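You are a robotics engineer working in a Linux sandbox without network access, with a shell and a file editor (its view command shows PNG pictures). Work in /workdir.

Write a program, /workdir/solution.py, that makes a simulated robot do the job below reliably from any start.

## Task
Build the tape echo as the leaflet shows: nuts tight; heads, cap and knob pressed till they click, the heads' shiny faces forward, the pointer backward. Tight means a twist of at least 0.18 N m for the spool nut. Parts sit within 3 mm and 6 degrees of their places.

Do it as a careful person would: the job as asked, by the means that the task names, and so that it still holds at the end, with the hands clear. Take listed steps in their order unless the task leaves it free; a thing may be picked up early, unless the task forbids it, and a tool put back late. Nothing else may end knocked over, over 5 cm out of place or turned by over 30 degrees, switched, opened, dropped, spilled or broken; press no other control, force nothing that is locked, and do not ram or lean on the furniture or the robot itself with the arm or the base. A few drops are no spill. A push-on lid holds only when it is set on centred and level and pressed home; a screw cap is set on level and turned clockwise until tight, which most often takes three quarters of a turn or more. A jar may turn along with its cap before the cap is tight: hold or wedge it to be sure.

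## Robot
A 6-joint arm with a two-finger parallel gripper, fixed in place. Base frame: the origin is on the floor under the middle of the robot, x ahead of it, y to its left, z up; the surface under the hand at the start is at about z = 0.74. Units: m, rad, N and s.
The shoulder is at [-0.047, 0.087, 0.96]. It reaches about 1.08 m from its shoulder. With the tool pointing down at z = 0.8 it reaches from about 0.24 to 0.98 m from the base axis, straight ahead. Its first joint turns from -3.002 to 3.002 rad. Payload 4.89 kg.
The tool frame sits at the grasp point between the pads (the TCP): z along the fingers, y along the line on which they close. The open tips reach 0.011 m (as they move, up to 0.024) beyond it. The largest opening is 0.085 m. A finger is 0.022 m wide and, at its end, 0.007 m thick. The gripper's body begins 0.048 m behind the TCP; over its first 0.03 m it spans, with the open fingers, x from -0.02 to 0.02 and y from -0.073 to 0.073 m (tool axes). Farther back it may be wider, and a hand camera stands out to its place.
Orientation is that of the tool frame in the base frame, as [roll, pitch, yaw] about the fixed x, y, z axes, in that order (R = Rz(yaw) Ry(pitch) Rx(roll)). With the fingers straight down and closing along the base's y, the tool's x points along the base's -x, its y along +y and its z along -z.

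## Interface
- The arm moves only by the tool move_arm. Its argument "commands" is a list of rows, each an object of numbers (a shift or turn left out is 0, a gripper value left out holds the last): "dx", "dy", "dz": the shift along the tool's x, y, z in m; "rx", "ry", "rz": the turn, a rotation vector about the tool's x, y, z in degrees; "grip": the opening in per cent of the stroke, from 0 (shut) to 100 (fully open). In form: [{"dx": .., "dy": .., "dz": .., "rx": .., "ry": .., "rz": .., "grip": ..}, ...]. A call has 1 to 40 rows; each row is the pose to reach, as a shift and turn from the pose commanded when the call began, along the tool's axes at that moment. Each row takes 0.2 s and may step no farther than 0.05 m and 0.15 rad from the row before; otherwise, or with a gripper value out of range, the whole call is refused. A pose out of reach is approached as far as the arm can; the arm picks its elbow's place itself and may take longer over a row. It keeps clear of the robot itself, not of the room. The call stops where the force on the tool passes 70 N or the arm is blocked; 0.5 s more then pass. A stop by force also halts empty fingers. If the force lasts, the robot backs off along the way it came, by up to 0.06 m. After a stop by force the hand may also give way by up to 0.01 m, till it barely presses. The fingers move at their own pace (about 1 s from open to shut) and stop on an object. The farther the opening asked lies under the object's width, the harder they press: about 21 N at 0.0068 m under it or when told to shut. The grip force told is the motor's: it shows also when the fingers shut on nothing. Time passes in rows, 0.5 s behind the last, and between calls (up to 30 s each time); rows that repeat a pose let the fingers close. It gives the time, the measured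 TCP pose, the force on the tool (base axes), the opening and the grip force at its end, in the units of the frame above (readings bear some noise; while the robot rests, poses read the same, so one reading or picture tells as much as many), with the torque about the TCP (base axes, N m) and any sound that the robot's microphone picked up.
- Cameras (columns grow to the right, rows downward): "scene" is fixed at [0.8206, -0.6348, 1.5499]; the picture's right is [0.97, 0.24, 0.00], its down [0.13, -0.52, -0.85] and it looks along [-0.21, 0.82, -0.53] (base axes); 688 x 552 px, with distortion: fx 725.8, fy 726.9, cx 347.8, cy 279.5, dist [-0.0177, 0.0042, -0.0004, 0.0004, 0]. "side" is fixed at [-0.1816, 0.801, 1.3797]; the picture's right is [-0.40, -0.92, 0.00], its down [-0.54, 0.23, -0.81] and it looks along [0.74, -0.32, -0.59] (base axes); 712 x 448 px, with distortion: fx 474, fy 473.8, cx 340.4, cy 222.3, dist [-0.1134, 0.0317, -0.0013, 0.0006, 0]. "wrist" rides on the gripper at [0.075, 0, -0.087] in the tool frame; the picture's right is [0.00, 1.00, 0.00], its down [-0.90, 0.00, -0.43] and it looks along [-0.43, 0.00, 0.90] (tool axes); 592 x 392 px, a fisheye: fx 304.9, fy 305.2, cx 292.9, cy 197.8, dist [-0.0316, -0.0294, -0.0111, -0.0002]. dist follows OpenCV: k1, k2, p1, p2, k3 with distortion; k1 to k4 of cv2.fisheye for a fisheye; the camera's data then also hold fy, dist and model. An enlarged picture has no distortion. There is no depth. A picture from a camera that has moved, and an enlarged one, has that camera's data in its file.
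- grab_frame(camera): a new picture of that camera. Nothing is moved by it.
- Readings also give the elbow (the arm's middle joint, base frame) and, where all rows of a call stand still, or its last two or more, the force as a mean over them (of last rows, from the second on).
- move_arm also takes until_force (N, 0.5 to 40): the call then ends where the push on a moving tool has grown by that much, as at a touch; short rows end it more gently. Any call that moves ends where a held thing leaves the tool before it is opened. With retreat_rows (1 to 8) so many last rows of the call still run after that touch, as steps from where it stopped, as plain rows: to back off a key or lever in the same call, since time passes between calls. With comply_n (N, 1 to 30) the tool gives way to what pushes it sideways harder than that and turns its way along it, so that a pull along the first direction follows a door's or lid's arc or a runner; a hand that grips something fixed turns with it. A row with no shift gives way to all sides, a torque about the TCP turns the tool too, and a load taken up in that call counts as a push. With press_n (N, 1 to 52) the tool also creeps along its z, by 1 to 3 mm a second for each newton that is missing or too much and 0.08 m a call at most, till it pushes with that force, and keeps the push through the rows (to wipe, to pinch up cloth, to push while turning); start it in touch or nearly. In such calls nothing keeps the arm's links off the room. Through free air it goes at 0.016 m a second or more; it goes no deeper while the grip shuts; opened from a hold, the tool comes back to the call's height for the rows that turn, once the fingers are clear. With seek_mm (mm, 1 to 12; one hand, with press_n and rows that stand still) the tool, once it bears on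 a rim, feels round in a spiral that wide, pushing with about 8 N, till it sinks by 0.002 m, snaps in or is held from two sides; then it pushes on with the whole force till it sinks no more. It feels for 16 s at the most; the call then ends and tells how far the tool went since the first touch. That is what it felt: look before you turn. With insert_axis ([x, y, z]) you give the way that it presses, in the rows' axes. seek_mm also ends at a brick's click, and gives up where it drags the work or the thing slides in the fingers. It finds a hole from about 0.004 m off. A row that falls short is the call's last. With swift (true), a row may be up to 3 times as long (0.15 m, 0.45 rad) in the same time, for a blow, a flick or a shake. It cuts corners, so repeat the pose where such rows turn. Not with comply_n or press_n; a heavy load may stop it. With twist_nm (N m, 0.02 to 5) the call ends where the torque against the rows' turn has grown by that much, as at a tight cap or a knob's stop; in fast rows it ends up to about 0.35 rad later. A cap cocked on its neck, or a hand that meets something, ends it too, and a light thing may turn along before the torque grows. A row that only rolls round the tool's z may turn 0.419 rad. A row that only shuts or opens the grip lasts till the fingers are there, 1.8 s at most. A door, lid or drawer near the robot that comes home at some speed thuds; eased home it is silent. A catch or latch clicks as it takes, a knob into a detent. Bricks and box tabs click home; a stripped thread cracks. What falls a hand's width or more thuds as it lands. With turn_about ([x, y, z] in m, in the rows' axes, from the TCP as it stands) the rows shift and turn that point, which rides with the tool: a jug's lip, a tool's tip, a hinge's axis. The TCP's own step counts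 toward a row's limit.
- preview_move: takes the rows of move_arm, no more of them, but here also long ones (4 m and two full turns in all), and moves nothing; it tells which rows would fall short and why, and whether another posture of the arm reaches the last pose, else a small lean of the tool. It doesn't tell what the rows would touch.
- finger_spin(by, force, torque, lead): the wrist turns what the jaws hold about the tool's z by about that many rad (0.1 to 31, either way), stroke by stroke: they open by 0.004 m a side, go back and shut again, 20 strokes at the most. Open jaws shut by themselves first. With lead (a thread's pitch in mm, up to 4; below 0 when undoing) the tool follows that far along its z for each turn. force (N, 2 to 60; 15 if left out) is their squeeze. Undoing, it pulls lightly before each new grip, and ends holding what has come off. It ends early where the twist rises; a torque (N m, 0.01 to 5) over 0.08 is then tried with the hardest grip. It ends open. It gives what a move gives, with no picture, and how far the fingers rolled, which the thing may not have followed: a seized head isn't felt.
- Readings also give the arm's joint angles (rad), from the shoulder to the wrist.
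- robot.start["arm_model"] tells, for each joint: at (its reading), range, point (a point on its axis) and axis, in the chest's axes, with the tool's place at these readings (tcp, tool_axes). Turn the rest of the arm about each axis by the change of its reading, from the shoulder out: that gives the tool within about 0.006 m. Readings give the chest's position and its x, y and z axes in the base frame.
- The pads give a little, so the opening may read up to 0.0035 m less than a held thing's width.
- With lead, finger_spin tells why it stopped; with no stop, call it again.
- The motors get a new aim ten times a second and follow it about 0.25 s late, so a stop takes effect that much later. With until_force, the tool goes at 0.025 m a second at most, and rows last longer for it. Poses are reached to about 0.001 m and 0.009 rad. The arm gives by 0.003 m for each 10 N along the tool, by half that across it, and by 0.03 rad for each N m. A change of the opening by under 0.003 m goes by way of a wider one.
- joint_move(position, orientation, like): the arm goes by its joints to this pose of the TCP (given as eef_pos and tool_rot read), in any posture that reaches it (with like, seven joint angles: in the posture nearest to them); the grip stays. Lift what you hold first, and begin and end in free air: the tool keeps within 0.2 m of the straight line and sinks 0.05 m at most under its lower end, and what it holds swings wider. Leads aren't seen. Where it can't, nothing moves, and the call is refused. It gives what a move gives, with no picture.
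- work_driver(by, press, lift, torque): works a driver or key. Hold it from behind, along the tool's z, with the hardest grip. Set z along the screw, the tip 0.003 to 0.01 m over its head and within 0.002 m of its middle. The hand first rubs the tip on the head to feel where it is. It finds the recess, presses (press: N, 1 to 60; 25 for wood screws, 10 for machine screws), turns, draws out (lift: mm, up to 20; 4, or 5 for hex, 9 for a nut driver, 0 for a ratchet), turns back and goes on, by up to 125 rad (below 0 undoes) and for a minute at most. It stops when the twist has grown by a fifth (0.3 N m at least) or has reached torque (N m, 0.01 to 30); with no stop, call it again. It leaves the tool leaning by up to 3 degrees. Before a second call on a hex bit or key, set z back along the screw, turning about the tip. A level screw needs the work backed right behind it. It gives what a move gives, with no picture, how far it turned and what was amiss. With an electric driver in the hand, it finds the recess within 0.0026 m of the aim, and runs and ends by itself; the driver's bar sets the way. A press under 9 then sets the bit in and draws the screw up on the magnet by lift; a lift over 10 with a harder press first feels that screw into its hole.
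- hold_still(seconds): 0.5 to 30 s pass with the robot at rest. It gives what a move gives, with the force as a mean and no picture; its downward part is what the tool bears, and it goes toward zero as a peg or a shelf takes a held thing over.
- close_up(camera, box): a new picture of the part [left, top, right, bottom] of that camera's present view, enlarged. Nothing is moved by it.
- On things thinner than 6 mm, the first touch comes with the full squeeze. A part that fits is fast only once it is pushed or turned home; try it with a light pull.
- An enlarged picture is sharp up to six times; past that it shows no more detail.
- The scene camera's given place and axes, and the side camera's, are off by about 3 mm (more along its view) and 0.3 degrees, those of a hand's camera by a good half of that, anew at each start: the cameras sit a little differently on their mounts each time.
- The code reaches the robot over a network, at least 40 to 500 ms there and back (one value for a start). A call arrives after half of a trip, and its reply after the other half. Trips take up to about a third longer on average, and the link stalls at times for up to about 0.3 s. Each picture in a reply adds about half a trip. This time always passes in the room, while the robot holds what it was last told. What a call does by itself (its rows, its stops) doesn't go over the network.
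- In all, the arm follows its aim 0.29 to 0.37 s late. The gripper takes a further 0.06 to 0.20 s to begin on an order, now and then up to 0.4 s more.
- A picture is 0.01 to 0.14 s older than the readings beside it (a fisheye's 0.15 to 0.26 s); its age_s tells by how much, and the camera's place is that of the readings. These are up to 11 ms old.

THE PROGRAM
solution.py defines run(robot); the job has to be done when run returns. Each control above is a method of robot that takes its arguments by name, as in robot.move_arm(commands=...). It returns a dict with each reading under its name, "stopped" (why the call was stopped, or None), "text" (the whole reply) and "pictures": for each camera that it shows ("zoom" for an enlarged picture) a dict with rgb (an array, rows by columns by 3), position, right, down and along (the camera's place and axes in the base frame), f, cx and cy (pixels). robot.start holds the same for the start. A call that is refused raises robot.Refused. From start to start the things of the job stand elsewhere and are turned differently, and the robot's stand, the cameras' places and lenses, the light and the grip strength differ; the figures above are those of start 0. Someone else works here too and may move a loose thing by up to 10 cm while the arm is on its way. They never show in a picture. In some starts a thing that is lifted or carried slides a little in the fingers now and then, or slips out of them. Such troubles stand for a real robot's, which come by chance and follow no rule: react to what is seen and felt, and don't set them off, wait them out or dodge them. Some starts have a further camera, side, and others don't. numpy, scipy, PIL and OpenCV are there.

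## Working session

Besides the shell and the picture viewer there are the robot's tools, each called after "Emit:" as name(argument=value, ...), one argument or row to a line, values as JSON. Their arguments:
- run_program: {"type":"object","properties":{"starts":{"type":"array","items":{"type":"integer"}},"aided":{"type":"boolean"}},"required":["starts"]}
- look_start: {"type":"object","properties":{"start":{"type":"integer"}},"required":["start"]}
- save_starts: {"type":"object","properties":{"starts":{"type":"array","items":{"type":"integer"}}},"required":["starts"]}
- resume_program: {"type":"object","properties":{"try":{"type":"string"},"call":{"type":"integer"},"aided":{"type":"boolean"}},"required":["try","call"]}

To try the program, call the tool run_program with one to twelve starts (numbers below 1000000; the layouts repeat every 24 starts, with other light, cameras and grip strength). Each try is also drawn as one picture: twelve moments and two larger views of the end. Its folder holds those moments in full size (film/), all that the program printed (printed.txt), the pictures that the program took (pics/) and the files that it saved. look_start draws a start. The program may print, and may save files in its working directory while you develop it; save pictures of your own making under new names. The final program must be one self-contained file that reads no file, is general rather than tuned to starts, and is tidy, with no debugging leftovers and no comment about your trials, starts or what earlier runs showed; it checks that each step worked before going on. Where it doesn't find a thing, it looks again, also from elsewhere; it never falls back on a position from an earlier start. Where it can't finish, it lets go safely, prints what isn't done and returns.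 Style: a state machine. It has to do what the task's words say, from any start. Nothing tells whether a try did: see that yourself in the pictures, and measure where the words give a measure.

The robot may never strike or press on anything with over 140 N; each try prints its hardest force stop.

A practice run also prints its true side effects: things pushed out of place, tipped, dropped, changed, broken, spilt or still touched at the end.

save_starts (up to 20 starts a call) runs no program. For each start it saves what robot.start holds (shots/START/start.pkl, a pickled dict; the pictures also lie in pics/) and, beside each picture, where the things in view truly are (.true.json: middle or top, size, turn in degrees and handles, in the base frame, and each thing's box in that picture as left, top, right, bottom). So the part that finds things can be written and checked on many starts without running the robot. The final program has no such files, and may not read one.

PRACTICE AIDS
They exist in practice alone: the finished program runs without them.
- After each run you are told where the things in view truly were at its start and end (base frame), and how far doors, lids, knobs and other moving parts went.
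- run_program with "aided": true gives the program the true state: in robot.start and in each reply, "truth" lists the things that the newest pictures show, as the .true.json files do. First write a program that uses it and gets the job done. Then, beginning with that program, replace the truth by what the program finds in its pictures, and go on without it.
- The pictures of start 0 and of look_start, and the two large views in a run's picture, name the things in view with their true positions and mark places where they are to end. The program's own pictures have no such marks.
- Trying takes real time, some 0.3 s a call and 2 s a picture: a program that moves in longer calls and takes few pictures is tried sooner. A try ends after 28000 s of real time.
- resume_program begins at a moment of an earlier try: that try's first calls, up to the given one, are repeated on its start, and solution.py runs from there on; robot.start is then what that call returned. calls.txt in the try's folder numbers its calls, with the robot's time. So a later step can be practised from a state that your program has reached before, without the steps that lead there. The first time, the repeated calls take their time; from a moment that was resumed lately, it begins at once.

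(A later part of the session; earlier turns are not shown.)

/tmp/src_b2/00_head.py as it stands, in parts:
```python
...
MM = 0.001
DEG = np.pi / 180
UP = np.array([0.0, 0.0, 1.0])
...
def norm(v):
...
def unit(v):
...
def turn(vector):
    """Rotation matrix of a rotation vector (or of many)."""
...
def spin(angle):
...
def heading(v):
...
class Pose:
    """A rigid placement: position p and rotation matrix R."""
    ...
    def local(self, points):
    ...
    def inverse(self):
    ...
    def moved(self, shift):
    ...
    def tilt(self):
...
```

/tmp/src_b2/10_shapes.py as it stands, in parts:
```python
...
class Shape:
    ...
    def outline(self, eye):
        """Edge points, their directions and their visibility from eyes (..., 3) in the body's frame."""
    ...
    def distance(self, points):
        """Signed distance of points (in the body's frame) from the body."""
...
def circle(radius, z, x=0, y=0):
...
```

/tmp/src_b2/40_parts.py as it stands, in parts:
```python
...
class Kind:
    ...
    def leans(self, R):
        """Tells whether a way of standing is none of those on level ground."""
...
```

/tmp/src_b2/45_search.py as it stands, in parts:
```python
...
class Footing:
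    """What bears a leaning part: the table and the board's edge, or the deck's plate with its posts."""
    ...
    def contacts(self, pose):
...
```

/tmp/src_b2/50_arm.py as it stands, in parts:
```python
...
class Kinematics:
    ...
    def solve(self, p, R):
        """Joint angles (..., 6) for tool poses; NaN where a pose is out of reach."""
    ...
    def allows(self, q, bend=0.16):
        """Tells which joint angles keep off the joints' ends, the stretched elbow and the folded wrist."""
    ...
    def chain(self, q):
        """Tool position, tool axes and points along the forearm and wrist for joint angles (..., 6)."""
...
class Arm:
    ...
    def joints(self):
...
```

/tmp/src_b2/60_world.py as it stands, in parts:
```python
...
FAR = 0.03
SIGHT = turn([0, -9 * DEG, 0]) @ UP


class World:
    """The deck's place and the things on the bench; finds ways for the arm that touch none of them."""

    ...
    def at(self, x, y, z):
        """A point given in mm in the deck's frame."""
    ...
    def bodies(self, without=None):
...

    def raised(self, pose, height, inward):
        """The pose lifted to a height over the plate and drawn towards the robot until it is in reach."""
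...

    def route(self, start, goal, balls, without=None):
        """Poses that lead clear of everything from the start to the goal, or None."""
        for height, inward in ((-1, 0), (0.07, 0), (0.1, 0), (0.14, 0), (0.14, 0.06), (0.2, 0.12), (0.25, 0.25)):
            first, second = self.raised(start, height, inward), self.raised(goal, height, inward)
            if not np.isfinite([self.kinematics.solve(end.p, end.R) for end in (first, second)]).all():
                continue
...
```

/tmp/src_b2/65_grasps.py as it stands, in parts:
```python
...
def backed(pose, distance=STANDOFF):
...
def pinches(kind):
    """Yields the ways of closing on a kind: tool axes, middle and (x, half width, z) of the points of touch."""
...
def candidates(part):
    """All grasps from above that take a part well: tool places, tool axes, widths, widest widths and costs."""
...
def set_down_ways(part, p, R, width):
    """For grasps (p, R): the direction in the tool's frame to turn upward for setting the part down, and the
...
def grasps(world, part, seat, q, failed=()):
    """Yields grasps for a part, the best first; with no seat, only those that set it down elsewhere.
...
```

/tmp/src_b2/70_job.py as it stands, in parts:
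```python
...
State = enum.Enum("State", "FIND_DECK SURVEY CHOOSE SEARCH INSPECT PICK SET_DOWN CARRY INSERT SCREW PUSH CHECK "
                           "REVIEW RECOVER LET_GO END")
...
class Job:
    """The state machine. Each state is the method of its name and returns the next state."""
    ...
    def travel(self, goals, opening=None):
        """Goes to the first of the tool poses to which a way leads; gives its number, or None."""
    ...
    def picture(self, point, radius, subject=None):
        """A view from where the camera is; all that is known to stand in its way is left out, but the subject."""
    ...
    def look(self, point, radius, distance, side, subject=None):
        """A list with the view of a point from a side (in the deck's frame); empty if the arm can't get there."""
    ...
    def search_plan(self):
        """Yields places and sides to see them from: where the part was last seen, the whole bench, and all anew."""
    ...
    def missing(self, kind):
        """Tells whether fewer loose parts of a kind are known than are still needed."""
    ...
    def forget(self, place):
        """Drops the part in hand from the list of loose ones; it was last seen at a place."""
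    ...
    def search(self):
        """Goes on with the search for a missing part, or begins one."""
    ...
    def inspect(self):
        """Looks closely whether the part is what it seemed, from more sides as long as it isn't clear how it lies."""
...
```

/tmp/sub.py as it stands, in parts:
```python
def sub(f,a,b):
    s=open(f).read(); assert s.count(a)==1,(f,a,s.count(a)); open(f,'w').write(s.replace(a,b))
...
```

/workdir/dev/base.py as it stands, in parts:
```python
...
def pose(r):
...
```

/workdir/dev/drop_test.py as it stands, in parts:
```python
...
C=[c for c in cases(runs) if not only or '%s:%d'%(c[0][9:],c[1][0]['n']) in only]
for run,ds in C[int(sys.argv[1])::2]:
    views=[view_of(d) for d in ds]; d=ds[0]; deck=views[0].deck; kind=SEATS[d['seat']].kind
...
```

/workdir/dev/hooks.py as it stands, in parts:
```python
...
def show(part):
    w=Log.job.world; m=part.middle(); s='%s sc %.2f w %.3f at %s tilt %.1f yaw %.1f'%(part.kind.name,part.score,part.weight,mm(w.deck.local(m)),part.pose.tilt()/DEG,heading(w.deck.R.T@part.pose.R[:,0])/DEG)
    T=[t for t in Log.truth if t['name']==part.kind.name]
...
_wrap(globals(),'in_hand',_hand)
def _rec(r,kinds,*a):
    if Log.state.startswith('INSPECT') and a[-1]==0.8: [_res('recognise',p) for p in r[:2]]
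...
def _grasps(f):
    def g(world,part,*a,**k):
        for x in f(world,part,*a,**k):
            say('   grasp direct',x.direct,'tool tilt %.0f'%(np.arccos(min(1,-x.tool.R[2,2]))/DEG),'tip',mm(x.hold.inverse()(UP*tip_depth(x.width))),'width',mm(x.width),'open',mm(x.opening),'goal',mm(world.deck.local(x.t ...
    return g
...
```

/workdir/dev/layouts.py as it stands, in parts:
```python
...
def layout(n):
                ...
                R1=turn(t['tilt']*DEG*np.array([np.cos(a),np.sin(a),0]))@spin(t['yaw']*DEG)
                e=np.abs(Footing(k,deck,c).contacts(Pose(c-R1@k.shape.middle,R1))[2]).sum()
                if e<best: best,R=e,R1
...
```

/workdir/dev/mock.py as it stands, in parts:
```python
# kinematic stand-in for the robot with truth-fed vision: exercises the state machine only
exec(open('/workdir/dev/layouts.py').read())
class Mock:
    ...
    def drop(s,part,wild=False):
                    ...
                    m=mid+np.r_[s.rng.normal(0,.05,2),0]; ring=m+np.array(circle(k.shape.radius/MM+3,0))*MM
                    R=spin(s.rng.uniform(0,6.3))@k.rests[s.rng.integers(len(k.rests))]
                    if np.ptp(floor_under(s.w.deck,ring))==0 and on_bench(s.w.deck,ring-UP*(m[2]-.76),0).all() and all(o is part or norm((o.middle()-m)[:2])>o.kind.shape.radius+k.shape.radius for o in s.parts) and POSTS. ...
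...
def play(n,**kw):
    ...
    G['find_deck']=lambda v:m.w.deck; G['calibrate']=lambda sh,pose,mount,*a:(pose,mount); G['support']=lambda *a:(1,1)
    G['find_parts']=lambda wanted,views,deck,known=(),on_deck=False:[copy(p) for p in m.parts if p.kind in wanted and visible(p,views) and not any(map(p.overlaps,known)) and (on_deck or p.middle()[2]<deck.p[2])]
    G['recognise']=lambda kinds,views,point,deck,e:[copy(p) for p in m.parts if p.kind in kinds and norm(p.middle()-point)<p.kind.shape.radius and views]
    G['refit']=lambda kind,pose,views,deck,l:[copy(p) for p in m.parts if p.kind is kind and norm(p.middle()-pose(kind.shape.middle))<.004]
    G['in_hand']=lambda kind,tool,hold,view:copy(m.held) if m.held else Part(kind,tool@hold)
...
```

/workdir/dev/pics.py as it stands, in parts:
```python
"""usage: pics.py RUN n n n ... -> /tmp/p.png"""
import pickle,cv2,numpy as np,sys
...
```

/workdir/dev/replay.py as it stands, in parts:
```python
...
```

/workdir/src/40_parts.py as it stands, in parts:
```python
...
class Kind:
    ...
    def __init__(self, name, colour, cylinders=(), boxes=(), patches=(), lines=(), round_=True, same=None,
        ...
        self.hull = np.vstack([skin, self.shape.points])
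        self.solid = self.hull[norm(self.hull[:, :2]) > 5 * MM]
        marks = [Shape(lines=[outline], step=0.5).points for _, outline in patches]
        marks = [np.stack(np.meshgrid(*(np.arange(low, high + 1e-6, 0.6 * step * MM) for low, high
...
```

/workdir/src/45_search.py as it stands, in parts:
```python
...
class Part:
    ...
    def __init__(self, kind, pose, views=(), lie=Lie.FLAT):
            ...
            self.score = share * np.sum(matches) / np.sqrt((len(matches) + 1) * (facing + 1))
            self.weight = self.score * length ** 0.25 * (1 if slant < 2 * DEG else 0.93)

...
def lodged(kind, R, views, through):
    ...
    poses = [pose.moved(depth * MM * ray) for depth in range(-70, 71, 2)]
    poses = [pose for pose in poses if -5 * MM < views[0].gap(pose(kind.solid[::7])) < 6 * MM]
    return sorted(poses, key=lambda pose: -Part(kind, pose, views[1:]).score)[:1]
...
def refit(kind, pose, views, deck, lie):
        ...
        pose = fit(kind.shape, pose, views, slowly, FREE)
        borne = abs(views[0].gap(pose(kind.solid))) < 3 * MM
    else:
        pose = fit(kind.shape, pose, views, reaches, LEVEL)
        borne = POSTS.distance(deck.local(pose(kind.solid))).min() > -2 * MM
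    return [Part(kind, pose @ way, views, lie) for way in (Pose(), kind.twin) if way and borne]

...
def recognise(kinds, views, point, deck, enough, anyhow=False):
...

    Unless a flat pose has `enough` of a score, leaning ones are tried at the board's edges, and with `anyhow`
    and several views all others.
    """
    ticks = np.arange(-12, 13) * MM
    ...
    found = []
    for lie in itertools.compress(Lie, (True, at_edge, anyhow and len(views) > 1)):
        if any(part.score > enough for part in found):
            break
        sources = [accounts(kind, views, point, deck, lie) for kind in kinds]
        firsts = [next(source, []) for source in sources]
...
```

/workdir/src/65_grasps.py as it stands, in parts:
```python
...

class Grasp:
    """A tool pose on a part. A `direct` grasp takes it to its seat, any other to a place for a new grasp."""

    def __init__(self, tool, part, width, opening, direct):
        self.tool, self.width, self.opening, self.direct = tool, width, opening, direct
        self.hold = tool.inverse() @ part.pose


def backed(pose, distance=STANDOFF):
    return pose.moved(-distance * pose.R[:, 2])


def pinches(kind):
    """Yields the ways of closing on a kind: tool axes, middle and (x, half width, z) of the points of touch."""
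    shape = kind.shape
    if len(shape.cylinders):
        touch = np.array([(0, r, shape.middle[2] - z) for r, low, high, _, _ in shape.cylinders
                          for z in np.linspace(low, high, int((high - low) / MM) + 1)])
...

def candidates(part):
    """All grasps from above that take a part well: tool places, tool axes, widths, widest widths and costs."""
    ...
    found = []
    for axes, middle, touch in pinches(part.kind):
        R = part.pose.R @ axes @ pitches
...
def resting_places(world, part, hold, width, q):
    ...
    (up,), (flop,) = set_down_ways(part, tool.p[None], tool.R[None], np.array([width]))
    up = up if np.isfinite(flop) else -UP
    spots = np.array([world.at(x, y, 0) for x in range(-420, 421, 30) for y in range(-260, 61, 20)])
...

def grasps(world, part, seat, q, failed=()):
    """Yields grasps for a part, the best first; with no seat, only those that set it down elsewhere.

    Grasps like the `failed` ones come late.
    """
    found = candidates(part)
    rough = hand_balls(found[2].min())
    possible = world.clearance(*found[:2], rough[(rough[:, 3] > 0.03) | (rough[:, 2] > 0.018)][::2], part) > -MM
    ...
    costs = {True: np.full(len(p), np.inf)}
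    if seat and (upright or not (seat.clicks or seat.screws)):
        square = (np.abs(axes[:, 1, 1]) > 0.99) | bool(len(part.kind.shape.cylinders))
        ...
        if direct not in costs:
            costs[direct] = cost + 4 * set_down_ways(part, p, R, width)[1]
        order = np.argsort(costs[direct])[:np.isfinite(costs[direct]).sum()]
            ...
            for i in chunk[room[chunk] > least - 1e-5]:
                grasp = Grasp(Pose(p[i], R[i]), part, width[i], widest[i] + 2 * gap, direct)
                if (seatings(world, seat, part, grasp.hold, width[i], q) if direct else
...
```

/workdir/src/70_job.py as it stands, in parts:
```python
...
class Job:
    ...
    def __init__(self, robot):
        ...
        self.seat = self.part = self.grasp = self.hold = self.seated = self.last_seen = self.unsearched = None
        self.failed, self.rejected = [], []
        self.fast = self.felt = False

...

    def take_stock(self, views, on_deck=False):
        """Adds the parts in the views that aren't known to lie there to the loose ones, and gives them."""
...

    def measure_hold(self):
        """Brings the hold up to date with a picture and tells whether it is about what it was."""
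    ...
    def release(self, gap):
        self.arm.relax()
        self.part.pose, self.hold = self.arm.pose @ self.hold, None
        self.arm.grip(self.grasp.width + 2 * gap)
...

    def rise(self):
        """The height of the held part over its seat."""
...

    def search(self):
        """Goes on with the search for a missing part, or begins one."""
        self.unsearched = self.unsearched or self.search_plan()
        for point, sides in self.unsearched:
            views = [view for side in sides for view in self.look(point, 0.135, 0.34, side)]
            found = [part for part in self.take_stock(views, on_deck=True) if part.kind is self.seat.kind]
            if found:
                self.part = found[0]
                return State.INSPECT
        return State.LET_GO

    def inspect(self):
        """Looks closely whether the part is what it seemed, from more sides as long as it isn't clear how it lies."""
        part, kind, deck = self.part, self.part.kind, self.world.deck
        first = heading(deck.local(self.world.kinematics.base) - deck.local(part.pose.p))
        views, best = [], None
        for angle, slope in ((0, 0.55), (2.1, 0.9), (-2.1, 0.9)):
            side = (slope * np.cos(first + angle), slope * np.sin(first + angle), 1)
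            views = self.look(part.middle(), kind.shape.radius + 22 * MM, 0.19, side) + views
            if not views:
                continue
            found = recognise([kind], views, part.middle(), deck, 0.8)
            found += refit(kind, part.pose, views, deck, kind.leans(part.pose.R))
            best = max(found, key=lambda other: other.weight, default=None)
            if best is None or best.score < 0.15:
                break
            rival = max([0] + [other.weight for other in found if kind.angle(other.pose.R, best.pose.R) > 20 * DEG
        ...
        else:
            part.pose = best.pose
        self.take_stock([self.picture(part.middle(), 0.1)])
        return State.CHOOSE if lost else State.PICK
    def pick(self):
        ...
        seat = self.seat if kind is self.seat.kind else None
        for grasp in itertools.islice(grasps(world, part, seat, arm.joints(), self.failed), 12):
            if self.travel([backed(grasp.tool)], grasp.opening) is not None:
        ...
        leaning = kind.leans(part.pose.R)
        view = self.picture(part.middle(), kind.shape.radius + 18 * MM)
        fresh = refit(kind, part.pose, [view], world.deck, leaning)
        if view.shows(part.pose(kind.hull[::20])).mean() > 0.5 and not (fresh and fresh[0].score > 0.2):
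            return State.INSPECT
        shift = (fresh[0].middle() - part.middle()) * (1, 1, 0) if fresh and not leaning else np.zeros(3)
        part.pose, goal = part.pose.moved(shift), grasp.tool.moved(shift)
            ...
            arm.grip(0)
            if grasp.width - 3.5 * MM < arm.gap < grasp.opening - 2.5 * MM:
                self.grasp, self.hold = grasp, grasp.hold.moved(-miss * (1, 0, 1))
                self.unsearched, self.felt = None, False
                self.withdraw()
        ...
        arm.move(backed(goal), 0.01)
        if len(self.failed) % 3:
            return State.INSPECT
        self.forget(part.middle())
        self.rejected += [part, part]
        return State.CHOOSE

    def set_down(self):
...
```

```bash
cd /workdir; cat dev/draw.py; cat > /tmp/cv.py <<'E'
import sys; sys.argv=['',0]
os=__import__('os'); os.environ['ONLY']='1:165'
exec(open('/workdir/dev/drop_test.py').read().split("for run,ds in C[")[0])
run,ds=C[0]; views=[view_of(d) for d in ds]; deck=views[0].deck; kind=COVER
t=[t for t in ds[0]['truth'] if t['name']==kind.name][0]; print(t)
R=deck.R@turn([30*DEG,0,0])@spin(90*DEG); true=Pose(t['centre']-R@kind.shape.middle,R)
P=refit(kind,true,views,deck,Lie.LODGED); print([(p.score,p.pose.tilt()/DEG,(p.middle()-t['centre'])/MM) for p in P], views[0].gap(true(kind.solid)))
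p=fit(kind.shape,true,views,np.r_[rough_reaches(kind),REACHES].repeat(2),FREE); print(Part(kind,p,views).score,p.tilt()/DEG,views[0].gap(p(kind.solid)),[support(kind.shape,p,[v],.7*MM) for v in views]); true=p
B=bumps(views,deck,ds[0]['point'],kind.shape.radius,[]); place=B[0][1]
for vs in (views,views[::-1]):
    rot=kind.rotations[Lie.LODGED]; w,m=match(kind,vs[0],place,rot); o=np.argsort(-w); a=kind.angle(rot,true.R)/DEG
    print([(round(w[i],3),round(a[i])) for i in o[:25]]); i=a.argmin(); print('nearest',w[i],a[i])
ims=[]
for v in views:
    im=v.rgb.astype('u1')[...,::-1].copy(); pts,_,seen=kind.shape.outline(true.local(v.camera.p)); pts=true(pts[seen])
    for q,s in zip(v.project(pts),v.shows(pts)): cv2.circle(im,tuple(int(x) for x in q),1,(0,255,0) if s else (0,0,255),-1)
    c=v.project(true.p).astype(int); ims.append(cv2.resize(im[max(c[1]-170,0):c[1]+170,max(c[0]-170,0):c[0]+170],(680,680)))
cv2.imwrite('/tmp/p.png',np.hstack(ims))
E
python3 /tmp/cv.py
```

```text
def overlay(v,items,gain=1.0,scale=1):
    im=np.clip(255*(v.rgb/255)**(1/gain),0,255).astype(np.uint8)
    im=cv2.resize(im,None,fx=scale,fy=scale,interpolation=cv2.INTER_CUBIC)
    for shape,pose in items:
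        P,T,s=shape.outline(pose.local(v.camera.p)); P=pose(P[s]); P=P[v.shows(P)]
        for u in (v.project(P)+.5)*scale-.5: cv2.circle(im,(int(u[0]*16),int(u[1]*16)),20,(255,0,255),-1,cv2.LINE_AA,4)
    return im
{'name': 'head cover', 'centre': [0.506, 0.497, 0.803], 'size': [0.12, 0.034, 0.028], 'yaw': 45.0, 'tilt': 30, 'foot_top_z': [0.76, 0.845]}
[] -0.0018657845860639462
0.644933253639434 30.745303267046037 -0.0032753467611537886 [(0.6159543671865942, 0.873), (0.6132006780819755, 0.888)]
[(np.float64(0.583), 4), (np.float64(0.563), 124), (np.float64(0.556), 39), (np.float64(0.545), 103), (np.float64(0.54), 20), (np.float64(0.539), 23), (np.float64(0.539), 33), (np.float64(0.538), 11), (np.float64(0.53), 116), (np.float64(0.529), 111), (np.float64(0.528), 49), (np.float64(0.523), 14), (np.float64(0.517), 120), (np.float64(0.516), 106), (np.float64(0.514), 99), (np.float64(0.51), 105), (np.float64(0.51), 67), (np.float64(0.509), 96), (np.float64(0.509), 62), (np.float64(0.504), 108), (np.float64(0.504), 104), (np.float64(0.503), 109), (np.float64(0.501), 31), (np.float64(0.5), 98), (np.float64(0.5), 106)]
nearest 0.5829394477899036 4.290389344338775
[(np.float64(0.589), 106), (np.float64(0.584), 99), (np.float64(0.575), 95), (np.float64(0.568), 4), (np.float64(0.557), 32), (np.float64(0.555), 23), (np.float64(0.534), 124), (np.float64(0.532), 21), (np.float64(0.529), 30), (np.float64(0.526), 43), (np.float64(0.526), 17), (np.float64(0.526), 82), (np.float64(0.526), 100), (np.float64(0.525), 96), (np.float64(0.525), 86), (np.float64(0.524), 123), (np.float64(0.52), 55), (np.float64(0.52), 110), (np.float64(0.519), 11), (np.float64(0.519), 132), (np.float64(0.518), 129), (np.float64(0.517), 135), (np.float64(0.516), 111), (np.float64(0.516), 18), (np.float64(0.513),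 121)]
nearest 0.5681137447965218 4.290389344338775
```

View /tmp/p.png

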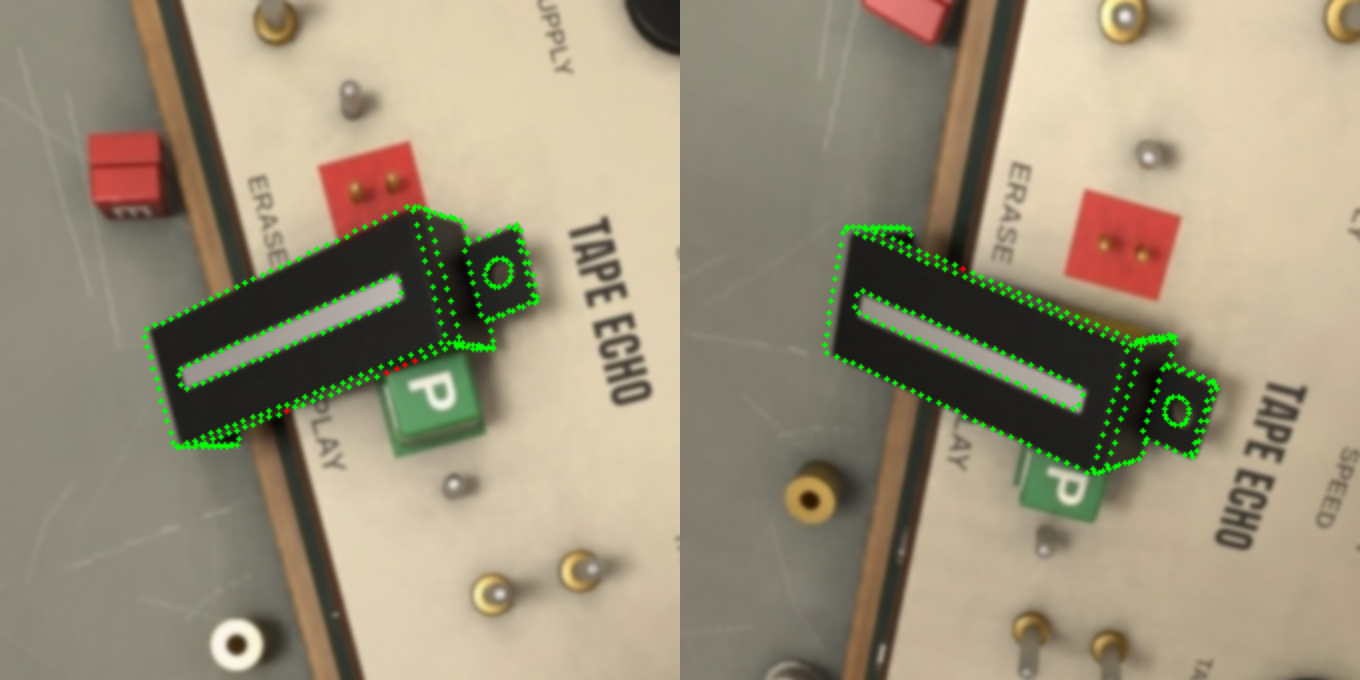

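```bash
cd /workdir; python3 - <<'E'
exec(open('/tmp/sub.py').read())
sub('src/40_parts.py','''        self.solid = self.hull[norm(self.hull[:, :2]) > 5 * MM]
''','')
f='src/45_search.py'
sub(f,"if -5 * MM < views[0].gap(pose(kind.solid[::7])) < 6 * MM]","if abs(views[0].gap(pose(kind.hull[::7]))) < 8 * MM]")
sub(f,"borne = abs(views[0].gap(pose(kind.solid))) < 3 * MM","borne = -5.5 * MM < views[0].gap(pose(kind.hull)) < 3 * MM")
sub(f,'''        pose = fit(kind.shape, pose, views, reaches, LEVEL)
        borne = POSTS.distance(deck.local(pose(kind.solid))).min() > -2 * MM
''','''        pose, borne = fit(kind.shape, pose, views, reaches, LEVEL), True
''')
sub(f,"(1 if slant < 2 * DEG else 0.93)","(0.8 if lie is Lie.LODGED else 1 if slant < 2 * DEG else 0.93)")
sub(f,'''    Unless a flat pose has `enough` of a score, leaning ones are tried at the board's edges, and with `anyhow`
    and several views all others.
''','''    Unless a flat pose has `enough` of a score, leaning ones are tried at the board's edges. With `anyhow` and
    several views, all others are tried as long as none convinces.
''')
sub(f,'''    for lie in itertools.compress(Lie, (True, at_edge, anyhow and len(views) > 1)):
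        if any(part.score > enough for part in found):
            break
''','''    for lie, possible, needless in zip(Lie, (True, at_edge, anyhow and len(views) > 1), (1, enough, 0.62)):
        if not possible or any(part.score > needless for part in found):
            continue
''')

f='src/60_world.py'
between(f,'    def raised(','    def route(','''    def raised(self, pose, height, forward):
        """The pose lifted to a height over the plate, taken to the front and drawn in until it is in reach."""
        p = pose.p + UP * max(0.0, self.deck.p[2] + height - pose.p[2]) - forward * self.deck.R[:, 1]
        home = unit((self.kinematics.base - p) * (1, 1, 0))
        for pull in np.arange(0, 0.4, 0.015):
            if self.kinematics.allows(self.kinematics.solve(p + pull * home, pose.R), 0.22):
                return Pose(p + pull * home, pose.R)
        return pose

''')
sub(f,'''        for height, inward in ((-1, 0), (0.07, 0), (0.1, 0), (0.14, 0), (0.14, 0.06), (0.2, 0.12), (0.25, 0.25)):
            first, second = self.raised(start, height, inward), self.raised(goal, height, inward)
''','''        for height, leaving, coming in DETOURS:
            first, second = self.raised(start, height, leaving), self.raised(goal, height, coming)
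''')
sub(f,'''SIGHT = turn([0, -9 * DEG, 0]) @ UP
''','''SIGHT = turn([0, -9 * DEG, 0]) @ UP
# The height of a way over the plate, and how far to the front it goes from its start and from its goal.
DETOURS = [(-1, 0, 0), (0.07, 0, 0), (0.1, 0, 0), (0.14, 0, 0), (0.14, 0.06, 0.06), (0.14, 0.15, 0), (0.14, 0, 0.15),
           (0.2, 0.12, 0.12), (0.25, 0.25, 0.25)]
''')

f='src/65_grasps.py'
between(f,'class Grasp:','def backed','''class Grasp:
    """A tool pose on a part. A `direct` grasp takes it to its seat, any other to a place for a new grasp.

    The fingers should stop at `width` or a little under it; a part that is taken `askew` may turn between them.
    """

    def __init__(self, tool, part, width, opening, direct, askew):
        self.tool, self.width, self.opening, self.direct = tool, width, opening, direct
        self.narrowest = width / 2 if askew else width - 3.5 * MM
        self.hold = tool.inverse() @ part.pose


''')
sub(f,'''def pinches(kind):
    """Yields the ways of closing on a kind: tool axes, middle and (x, half width, z) of the points of touch."""
    shape = kind.shape
    if len(shape.cylinders):
''','''def pinches(part, askew):
    """Yields the ways of closing on a part: tool axes, middle and (x, half width, z) of the points of touch.

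    They meet its faces squarely, or with `askew` take it in any level direction.
    """
    shape = part.kind.shape
    if askew:
        for axes in part.pose.R.T @ spin(np.arange(0, 360, 15) * DEG) @ FLIPPED:
            x, y, z = ((part.kind.hull[::3] - shape.middle) @ axes).T
            half = np.ceil(np.abs(y) / MM) * MM
            if half.max() < 0.035:
                yield axes, shape.middle, np.c_[x, half, z][half > 0.7 * half.max()]
    elif len(shape.cylinders):
''')
sub(f,"def candidates(part):","def candidates(part, askew):")
sub(f,"in pinches(part.kind):","in pinches(part, askew):")
sub(f,"up = up if np.isfinite(flop) else -UP","up = up if np.isfinite(flop) else UP @ tool.R")
sub(f,'''def grasps(world, part, seat, q, failed=()):
    """Yields grasps for a part, the best first; with no seat, only those that set it down elsewhere.

    Grasps like the `failed` ones come late.
    """
    found = candidates(part)
''','''def grasps(world, part, seat, q, failed, askew):
    """Yields grasps for a part, the best first; with no seat, only those that set it down elsewhere.

    Grasps like the `failed` ones come late.
    """
    found = candidates(part, askew)
''')
sub(f,"if seat and (upright or not (seat.clicks or seat.screws)):","if seat and not askew and (upright or not (seat.clicks or seat.screws)):")
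sub(f,"costs[direct] = cost + 4 * set_down_ways(part, p, R, width)[1]","costs[direct] = cost + (0 if askew else 4 * set_down_ways(part, p, R, width)[1])")
sub(f,"widest[i] + 2 * gap, direct)","widest[i] + 2 * gap, direct, askew)")

f='src/70_job.py'
sub(f,"self.failed, self.rejected = [], []\n        self.fast","self.failed, self.rejected, self.strays = [], [], []\n        self.fast")
between(f,'    def take_stock(','    def measure_hold','''    def known(self):
        """The parts whose places are known, and what has twice been mistaken for one."""
        decoys = [part for part in self.rejected if sum(map(part.overlaps, self.rejected)) > 1]
        return self.world.loose + self.world.fitted + decoys

    def take_stock(self, views):
        """Adds the parts in the views that aren't known to lie there to the loose ones."""
        for part in find_parts([seat.kind for seat in self.todo], views, self.world.deck, self.known()):
            if self.missing(part.kind) or part.score > 0.5:
                self.world.loose.append(part)

''')
between(f,'    def search(self):','    def inspect','''    def search(self):
        """Goes on with the search for a missing part, or begins one."""
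        world, kind = self.world, self.seat.kind
        self.unsearched = self.unsearched or self.search_plan()
        while not self.strays:
            point, sides = next(self.unsearched, (None, None))
            if point is None:
                return State.LET_GO
            views = [view for side in sides for view in self.look(point, 0.135, 0.34, side)]
            known = self.known()
            self.take_stock(views)
            self.strays = [part for part in world.loose if part.kind is kind and part not in known]
            world.loose = [part for part in world.loose if part not in self.strays]
            if len(views) > 1:
                self.strays += find_strays(kind, views, world.deck, point, self.known() + self.strays)
        self.part = self.strays.pop(0)
        world.loose.append(self.part)
        return State.INSPECT

''')
sub(f,'''        views, best = [], None
''','''        views, found, best = [], [part], None
''')
sub(f,'''            found = recognise([kind], views, part.middle(), deck, 0.8)
            found += refit(kind, part.pose, views, deck, kind.leans(part.pose.R))
            best = max(found, key=lambda other: other.weight, default=None)
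            if best is None or best.score < 0.15:
''','''            found = [fresh for old in found[:2] for fresh in refit(kind, old.pose, views, deck, old.lie)]
            found += recognise([kind], views, (best or part).middle(), deck, 0.8, anyhow=True)
            found.sort(key=lambda other: -other.weight)
            best = next(iter(found), None)
            if best is None or best.score < 0.15:
''')
sub(f,"            part.pose = best.pose\n","            part.pose, part.lie = best.pose, best.lie\n")
between(f,'        for grasp in itertools.islice(grasps(','        view = self.picture(part.middle(), kind.shape.radius + 18','''        choices = (itertools.islice(grasps(world, part, seat, arm.joints(), self.failed, askew), 12)
                   for askew in (len(self.failed) % 6 > 2, len(self.failed) % 6 < 3))
        for grasp in itertools.chain.from_iterable(choices):
            if self.travel([backed(grasp.tool)], grasp.opening) is not None:
                break
        else:
            return self.make_room()
''')
sub(f,"fresh = refit(kind, part.pose, [view], world.deck, leaning)","fresh = refit(kind, part.pose, [view], world.deck, Lie.FLAT)")
sub(f,"if fresh and not leaning else np.zeros(3)","if fresh else np.zeros(3)")
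sub(f,"if grasp.width - 3.5 * MM < arm.gap <","if grasp.narrowest < arm.gap <")
sub(f,"self.unsearched, self.felt = None, False","self.unsearched, self.strays, self.failed, self.felt = None, [], [], False")
sub(f,'''        if len(self.failed) % 3:
            return State.INSPECT
        self.forget(part.middle())
        self.rejected += [part, part]
        return State.CHOOSE
''','''        return State.INSPECT if len(self.failed) % 6 else self.pass_over()
''')
sub(f,'''    def rise(self):''','''    def pass_over(self):
        """Leaves the part that can't be taken, to look for another of its kind."""
        self.forget(self.part.middle())
        self.rejected += [self.part] * 2
        return State.CHOOSE

    def make_room(self):
        """Turns to a loose part that lies close to the one that the hand can't get at."""
        part = self.part
        near = [other for other in self.world.loose if other is not part and part.covers(other.pose(other.kind.hull), 0.06)]
        if not near or part.kind is not self.seat.kind:
            return self.pass_over()
        self.part = min(near, key=lambda other: norm(other.middle() - part.middle()))
        return State.INSPECT

    def rise(self):''')
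sub(f,"self.part.pose, self.hold = self.arm.pose @ self.hold, None","self.part.pose, self.part.lie, self.hold = self.arm.pose @ self.hold, Lie.FLAT, None")
sub('dev/mock.py',"k.rests[s.rng.integers(len(k.rests))]","k.rotations[Lie.FLAT][s.rng.integers(len(k.rotations[Lie.FLAT]))]")
between('dev/mock.py',"    G['find_parts']","    G['refit']","""    G['find_parts']=lambda wanted,views,deck,known:[copy(p) for p in m.parts if p.kind in wanted and visible(p,views) and not any(map(p.overlaps,known)) and p.middle()[2]<deck.p[2]]
    G['find_strays']=lambda kind,views,deck,point,known:[copy(p) for p in m.parts if p.kind is kind and visible(p,views) and not any(map(p.overlaps,known))]
    G['recognise']=lambda kinds,views,point,deck,e,anyhow=0:[copy(p) for p in m.parts if p.kind in kinds and norm(p.middle()-point)<p.kind.shape.radius and views]
""")
sub('dev/layouts.py',"Footing(k,deck,c).contacts(Pose(c-R1@k.shape.middle,R1))","footing(k,deck,Pose(c-R1@k.shape.middle,R1))")
sub('dev/hooks.py',"def _rec(r,kinds,*a):","_wrap(globals(),'find_strays',lambda r,*a,**k:[_res('stray',p) for p in r])\ndef _rec(r,kinds,*a,**k):")
sub('dev/hooks.py',"s='%s sc %.2f w","s=part.lie.name[:4]+' %s sc %.2f w")
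sub('dev/hooks.py',"say('   grasp direct',x.direct,","say('   grasp direct',x.direct,'askew',a[-1],")
E
cat > dev/grab_test.py <<'E'
exec(open('/workdir/dev/layouts.py').read())
rng=np.random.default_rng(int(sys.argv[1])+int(os.environ.get('SEED',0))); t00=time.time(); tally=collections.Counter()
while time.time()-t00<float(os.environ.get('SECS',240)):
    n=rng.integers(24); w,q,start=layout(n); deck=w.deck
    for _ in range(6):
        i=rng.integers(15); seat=SEATS[i]; k=seat.kind; w.loose=[]; w.fitted=[Part(s.kind,deck@s.place) for s in SEATS[:i]]
        gap=lambda pose:min(sh.distance(ps.local(pose(k.hull[::3])+.0015*UP)).min() for sh,ps in w.bodies())
        while 1:
            R=spin(rng.uniform(0,6.3))@k.rotations[Lie.FLAT][rng.integers(len(k.rotations[Lie.FLAT]))] if rng.random()<.6 else spin(rng.uniform(0,6.3))
            m=w.at(rng.uniform(-190,190),rng.uniform(-150,100),0); pose=Pose(m-R@k.shape.middle,R); h=pose(k.hull)
            pose=pose.moved(UP*(floor_under(deck,m)-h[:,2].min()))
            if gap(pose)>.001: break
        if rng.random()<.5:
            d=spin(rng.uniform(0,6.3))[:,0]*.002
            for _ in range(30):
                if gap(pose.moved(d))<.001 or floor_under(deck,pose(k.shape.middle)+3*d)!=floor_under(deck,m): break
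                pose=pose.moved(d)
        part=Part(k,pose); w.loose=[part]; t0=time.time(); res='none'
        for askew in (False,True):
            g=next(grasps(w,part,seat,q,[],askew),None)
            if g: res='askew' if askew else 'square'; break
        tally[res]+=1
        if res!='square': print(res,n,k.name,(deck.local(part.middle())/MM).round().tolist(),'tilt %.0f yaw %.0f'%(pose.tilt()/DEG,heading(deck.R.T@R[:,2 if abs(R[2,2])<.5 else 0])/DEG),'%.0fs'%(time.time()-t0),(g.width,g.opening) if g else '',flush=True)
print(tally)
E
sh dev/two.sh dev/grab_test.py | sed 's/np.float64//g' | cut -c1-130
```

```text
askew 11 spool nut [88.0, 4.0, 13.0] tilt 90 yaw -169 28s ((0.014), (0.026000000000000002))
askew 12 roller cap [148.0, 23.0, -41.0] tilt 90 yaw 40 8s ((0.022), (0.034))
askew 12 play head [-51.0, -130.0, -53.0] tilt 90 yaw 45 5s ((0.03), (0.041999999999999996))
askew 19 speed knob [33.0, -22.0, 14.0] tilt 90 yaw 142 69s ((0.02), (0.03))
askew 14 spool nut [144.0, 50.0, -37.0] tilt 90 yaw -171 16s ((0.028000000000000008), (0.03300000000000001))
askew 14 spool nut [155.0, -49.0, -37.0] tilt 90 yaw -140 3s ((0.026000000000000002), (0.04))
Counter({'square': 72, 'askew': 6})
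askew 20 erase head [-13.0, -127.0, -53.0] tilt 90 yaw 31 3s ((0.022), (0.034))
askew 23 spool nut [-55.0, 12.0, 13.0] tilt 90 yaw 99 7s ((0.026000000000000002), (0.038000000000000006))
askew 17 head cover [101.0, 86.0, 14.0] tilt 0 yaw 4 9s ((0.039999999999999994), (0.064))
none 17 spool nut [28.0, 99.0, -37.0] tilt 90 yaw -85 32s 
askew 17 head cover [-102.0, 89.0, 17.0] tilt 90 yaw 79 8s ((0.03), (0.05))
askew 23 erase head [45.0, -39.0, 11.0] tilt 90 yaw 111 4s ((0.028), (0.04))
Counter({'square': 84, 'askew': 5, 'none': 1})
```

```bash
cd /workdir; cat > dev/inspect_test.py <<'E'
exec(open('/workdir/dev/replay.py').read())
import re,types
def groups(run):
    L={d['n']:d for d in load_log(run) if d['what']=='pic'}; cur=None
    for l in open(f'/workdir/runs/{run}/log.txt'):
        if re.match('[A-Z]',l):
            if cur and len(cur)>1: yield [L[n] for n in cur[:-1]]
            cur=[] if l.startswith('INSPECT') else None
        elif cur is not None and l.startswith('    picture'): cur.append(int(l.split()[1]))
G=[]; seen=set()
for run in os.environ.get('RUNS','021_start1 021_start19 021_start21 021_start15').split():
    for ds in groups(run):
        k=BYNAME[ds[0]['part'][0]]; m=Pose(*ds[0]['part'][1])(k.shape.middle); key=(run,k.name,*np.round(m/.02))
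        if key in seen or (len(ds)==1 and not os.environ.get('ALL') and k is not CAP): continue
        seen.add(key); G.append((run,ds))
only=os.environ.get('ONLY','').split()
G=[g for g in G if (not only or '%s:%d'%(g[0][9:],g[1][0]['n']) in only) and os.environ.get('KIND','') in g[1][0]['part'][0]]
for run,ds in G[int(sys.argv[1])::2]:
    d=ds[0]; k=BYNAME[d['part'][0]]; views=[view_of(x) for x in ds]; deck=views[0].deck; job=Job.__new__(Job); left=list(views)
    job.part=part=Part(k,Pose(*d['part'][1])); job.todo=SEATS[d['seat']:]; job.rejected=[]
    job.world=types.SimpleNamespace(deck=deck,kinematics=types.SimpleNamespace(base=np.zeros(3)),loose=[part])
    job.look=lambda *a:[left.pop(0)] if left else []; job.picture=lambda *a:0; job.take_stock=lambda v:0
    t0=time.time(); st=job.inspect(); T=[t for x in ds for t in x['truth'] if t['name']==k.name]
    t=min(T,key=lambda t:norm(part.middle()-t['centre'])) if T else None; used=views[:len(views)-len(left)]
    e=err(part,t) if t else (0,0,0); bad=st is State.PICK and (e[0]>3 or e[1]>10) or st is not State.PICK and e[0]<15
    print('!!' if bad else '  ','%s:%d'%(run[9:],d['n']),k.name,len(used),st.name,part.lie.name,'%.2f'%Part(k,part.pose,used).score,'tilt %.0f true %s err %.1f'%(part.pose.tilt()/DEG,t and t['tilt'],e[0]),'%.0fs'%(time.time()-t0),flush=True)
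E
sh dev/two.sh dev/inspect_test.py
```

```text
   1:25 erase head 3 PICK FLAT 0.57 tilt 90 true 90 err 1.0 13s
   1:148 play head 2 PICK FLAT 0.62 tilt 90 true 90 err 1.2 6s
   19:25 erase head 2 PICK FLAT 0.82 tilt 90 true 90 err 1.1 3s
   19:51 head cover 2 PICK FLAT 0.65 tilt 7 true 7 err 1.4 10s
   19:97 roller cap 1 PICK FLAT 0.70 tilt 0 true 0 err 2.2 2s
   19:107 roller cap 3 CHOOSE FLAT 0.17 tilt 90 true 90 err 135.9 13s
   19:117 roller cap 1 PICK FLAT 0.67 tilt 0 true 0 err 1.9 1s
   19:157 spool nut 2 CHOOSE FLAT 0.09 tilt 90 true 0 err 140.1 11s
   19:168 spool nut 3 CHOOSE FLAT 0.18 tilt 90 true 0 err 91.6 15s
   19:195 spool nut 3 CHOOSE FLAT 0.14 tilt 90 true 106 err 154.0 15s
   21:25 erase head 2 PICK FLAT 0.74 tilt 180 true 180 err 0.2 2s
   21:56 play head 2 PICK FLAT 0.56 tilt 90 true 90 err 0.6 11s
   21:77 head cover 2 PICK LEANING 0.57 tilt 7 true 7 err 1.0 10s
   21:108 guide roller 2 CHOOSE FLAT 0.11 tilt 19 true 90 err 99.2 4s
   21:133 capstan sleeve 2 PICK FLAT 0.84 tilt 90 true 90 err 0.9 1s
   21:153 roller cap 3 CHOOSE FLAT 0.18 tilt 90 true 0 err 130.5 9s
   21:165 roller cap 2 PICK FLAT 0.71 tilt 90 true 90 err 1.1 2s
   21:222 empty spool 2 PICK FLAT 0.85 tilt 16 true 16 err 0.5 2s
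!! 21:248 spool nut 2 PICK FLAT 0.82 tilt 180 true 166 err 1.8 2s
   15:30 play head 2 PICK FLAT 0.74 tilt 90 true 90 err 1.0 3s
   15:66 capstan sleeve 2 PICK FLAT 0.75 tilt 90 true 90 err 0.8 2s
   15:91 roller cap 2 PICK FLAT 0.63 tilt 90 true 87 err 0.3 1s
!! 15:119 full spool 1 PICK FLAT 0.58 tilt 0 true 9 err 3.6 0s
   15:149 spool nut 2 PICK FLAT 0.84 tilt 0 true 0 err 1.0 1s
   15:173 speed knob 2 PICK LODGED 0.81 tilt 96 true 96 err 1.4 6s
   1:125 record head 3 PICK FLAT 0.69 tilt 90 true 90 err 1.5 10s
   1:158 head cover 2 PICK FLAT 0.53 tilt 0 true 0 err 0.6 6s
   19:35 record head 2 PICK FLAT 0.74 tilt 90 true 90 err 1.1 3s
   19:77 guide roller 2 PICK FLAT 0.58 tilt 90 true 90 err 0.7 3s
!! 19:102 roller cap 1 PICK FLAT 0.51 tilt 0 true 87 err 4.7 2s
   19:111 roller cap 2 PICK FLAT 0.62 tilt 90 true 90 err 0.6 4s
   19:148 spool nut 3 CHOOSE FLAT 0.17 tilt 90 true 106 err 122.7 10s
   19:162 spool nut 3 CHOOSE FLAT 0.17 tilt 90 true 0 err 134.7 15s
   19:190 spool nut 2 CHOOSE FLAT 0.04 tilt 90 true 0 err 129.4 15s
   19:232 speed knob 2 PICK LODGED 0.57 tilt 95 true 96 err 1.7 6s
   21:30 erase head 2 PICK FLAT 0.62 tilt 90 true 90 err 0.5 8s
   21:66 play head 3 PICK FLAT 0.72 tilt 90 true 90 err 0.8 4s
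   21:94 guide roller 2 PICK FLAT 0.70 tilt 90 true 90 err 0.8 2s
   21:111 guide roller 2 PICK FLAT 0.65 tilt 90 true 90 err 0.9 2s
   21:148 roller cap 1 PICK FLAT 0.73 tilt 0 true 0 err 2.0 3s
   21:157 roller cap 1 PICK FLAT 0.59 tilt 0 true 0 err 1.9 1s
   21:170 roller cap 1 PICK FLAT 0.64 tilt 0 true 0 err 2.0 1s
   21:232 empty spool 2 PICK FLAT 0.78 tilt 38 true 41 err 1.2 4s
   21:345 speed knob 2 PICK LODGED 0.77 tilt 96 true 96 err 0.7 7s
   15:40 head cover 2 PICK LEANING 0.58 tilt 7 true 7 err 1.1 10s
   15:86 roller cap 1 PICK FLAT 0.72 tilt 0 true 0 err 1.7 1s
   15:101 roller cap 1 PICK FLAT 0.66 tilt 0 true 0 err 1.4 1s
   15:140 spool nut 2 PICK FLAT 0.70 tilt 180 true 180 err 1.1 4s
   15:167 speed knob 3 PICK FLAT 0.81 tilt 180 true 180 err 0.8 5s
```

```bash
cd /workdir; ls; wc -l src/*.py; cat dev/build.sh; cat dev/two.sh
```

```text
dev
pics
runs
shots
solution.py
src
start0
tools_truth.py
   88 src/00_head.py
  109 src/10_shapes.py
  166 src/20_vision.py
   61 src/30_bench.py
  157 src/40_parts.py
  310 src/45_search.py
  215 src/50_arm.py
   93 src/60_world.py
  196 src/65_grasps.py
  503 src/70_job.py
 1898 total
cd /workdir; cat src/*.py "$@" > solution.py; python3 -c "import ast;ast.parse(open('solution.py').read())"; wc -l solution.py; date
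export OMP_NUM_THREADS=1 OPENBLAS_NUM_THREADS=1; (timeout 550 python3 $1 0 > /tmp/o0 2>&1 & timeout 550 python3 $1 1 > /tmp/o1 2>&1; wait); cat /tmp/o0 /tmp/o1
python3 -c "
import cv2,numpy as np; cv2.imwrite('/tmp/o.png',np.vstack([cv2.imread('/tmp/o0.png'),cv2.imread('/tmp/o1.png')]))" 2>/dev/null
```

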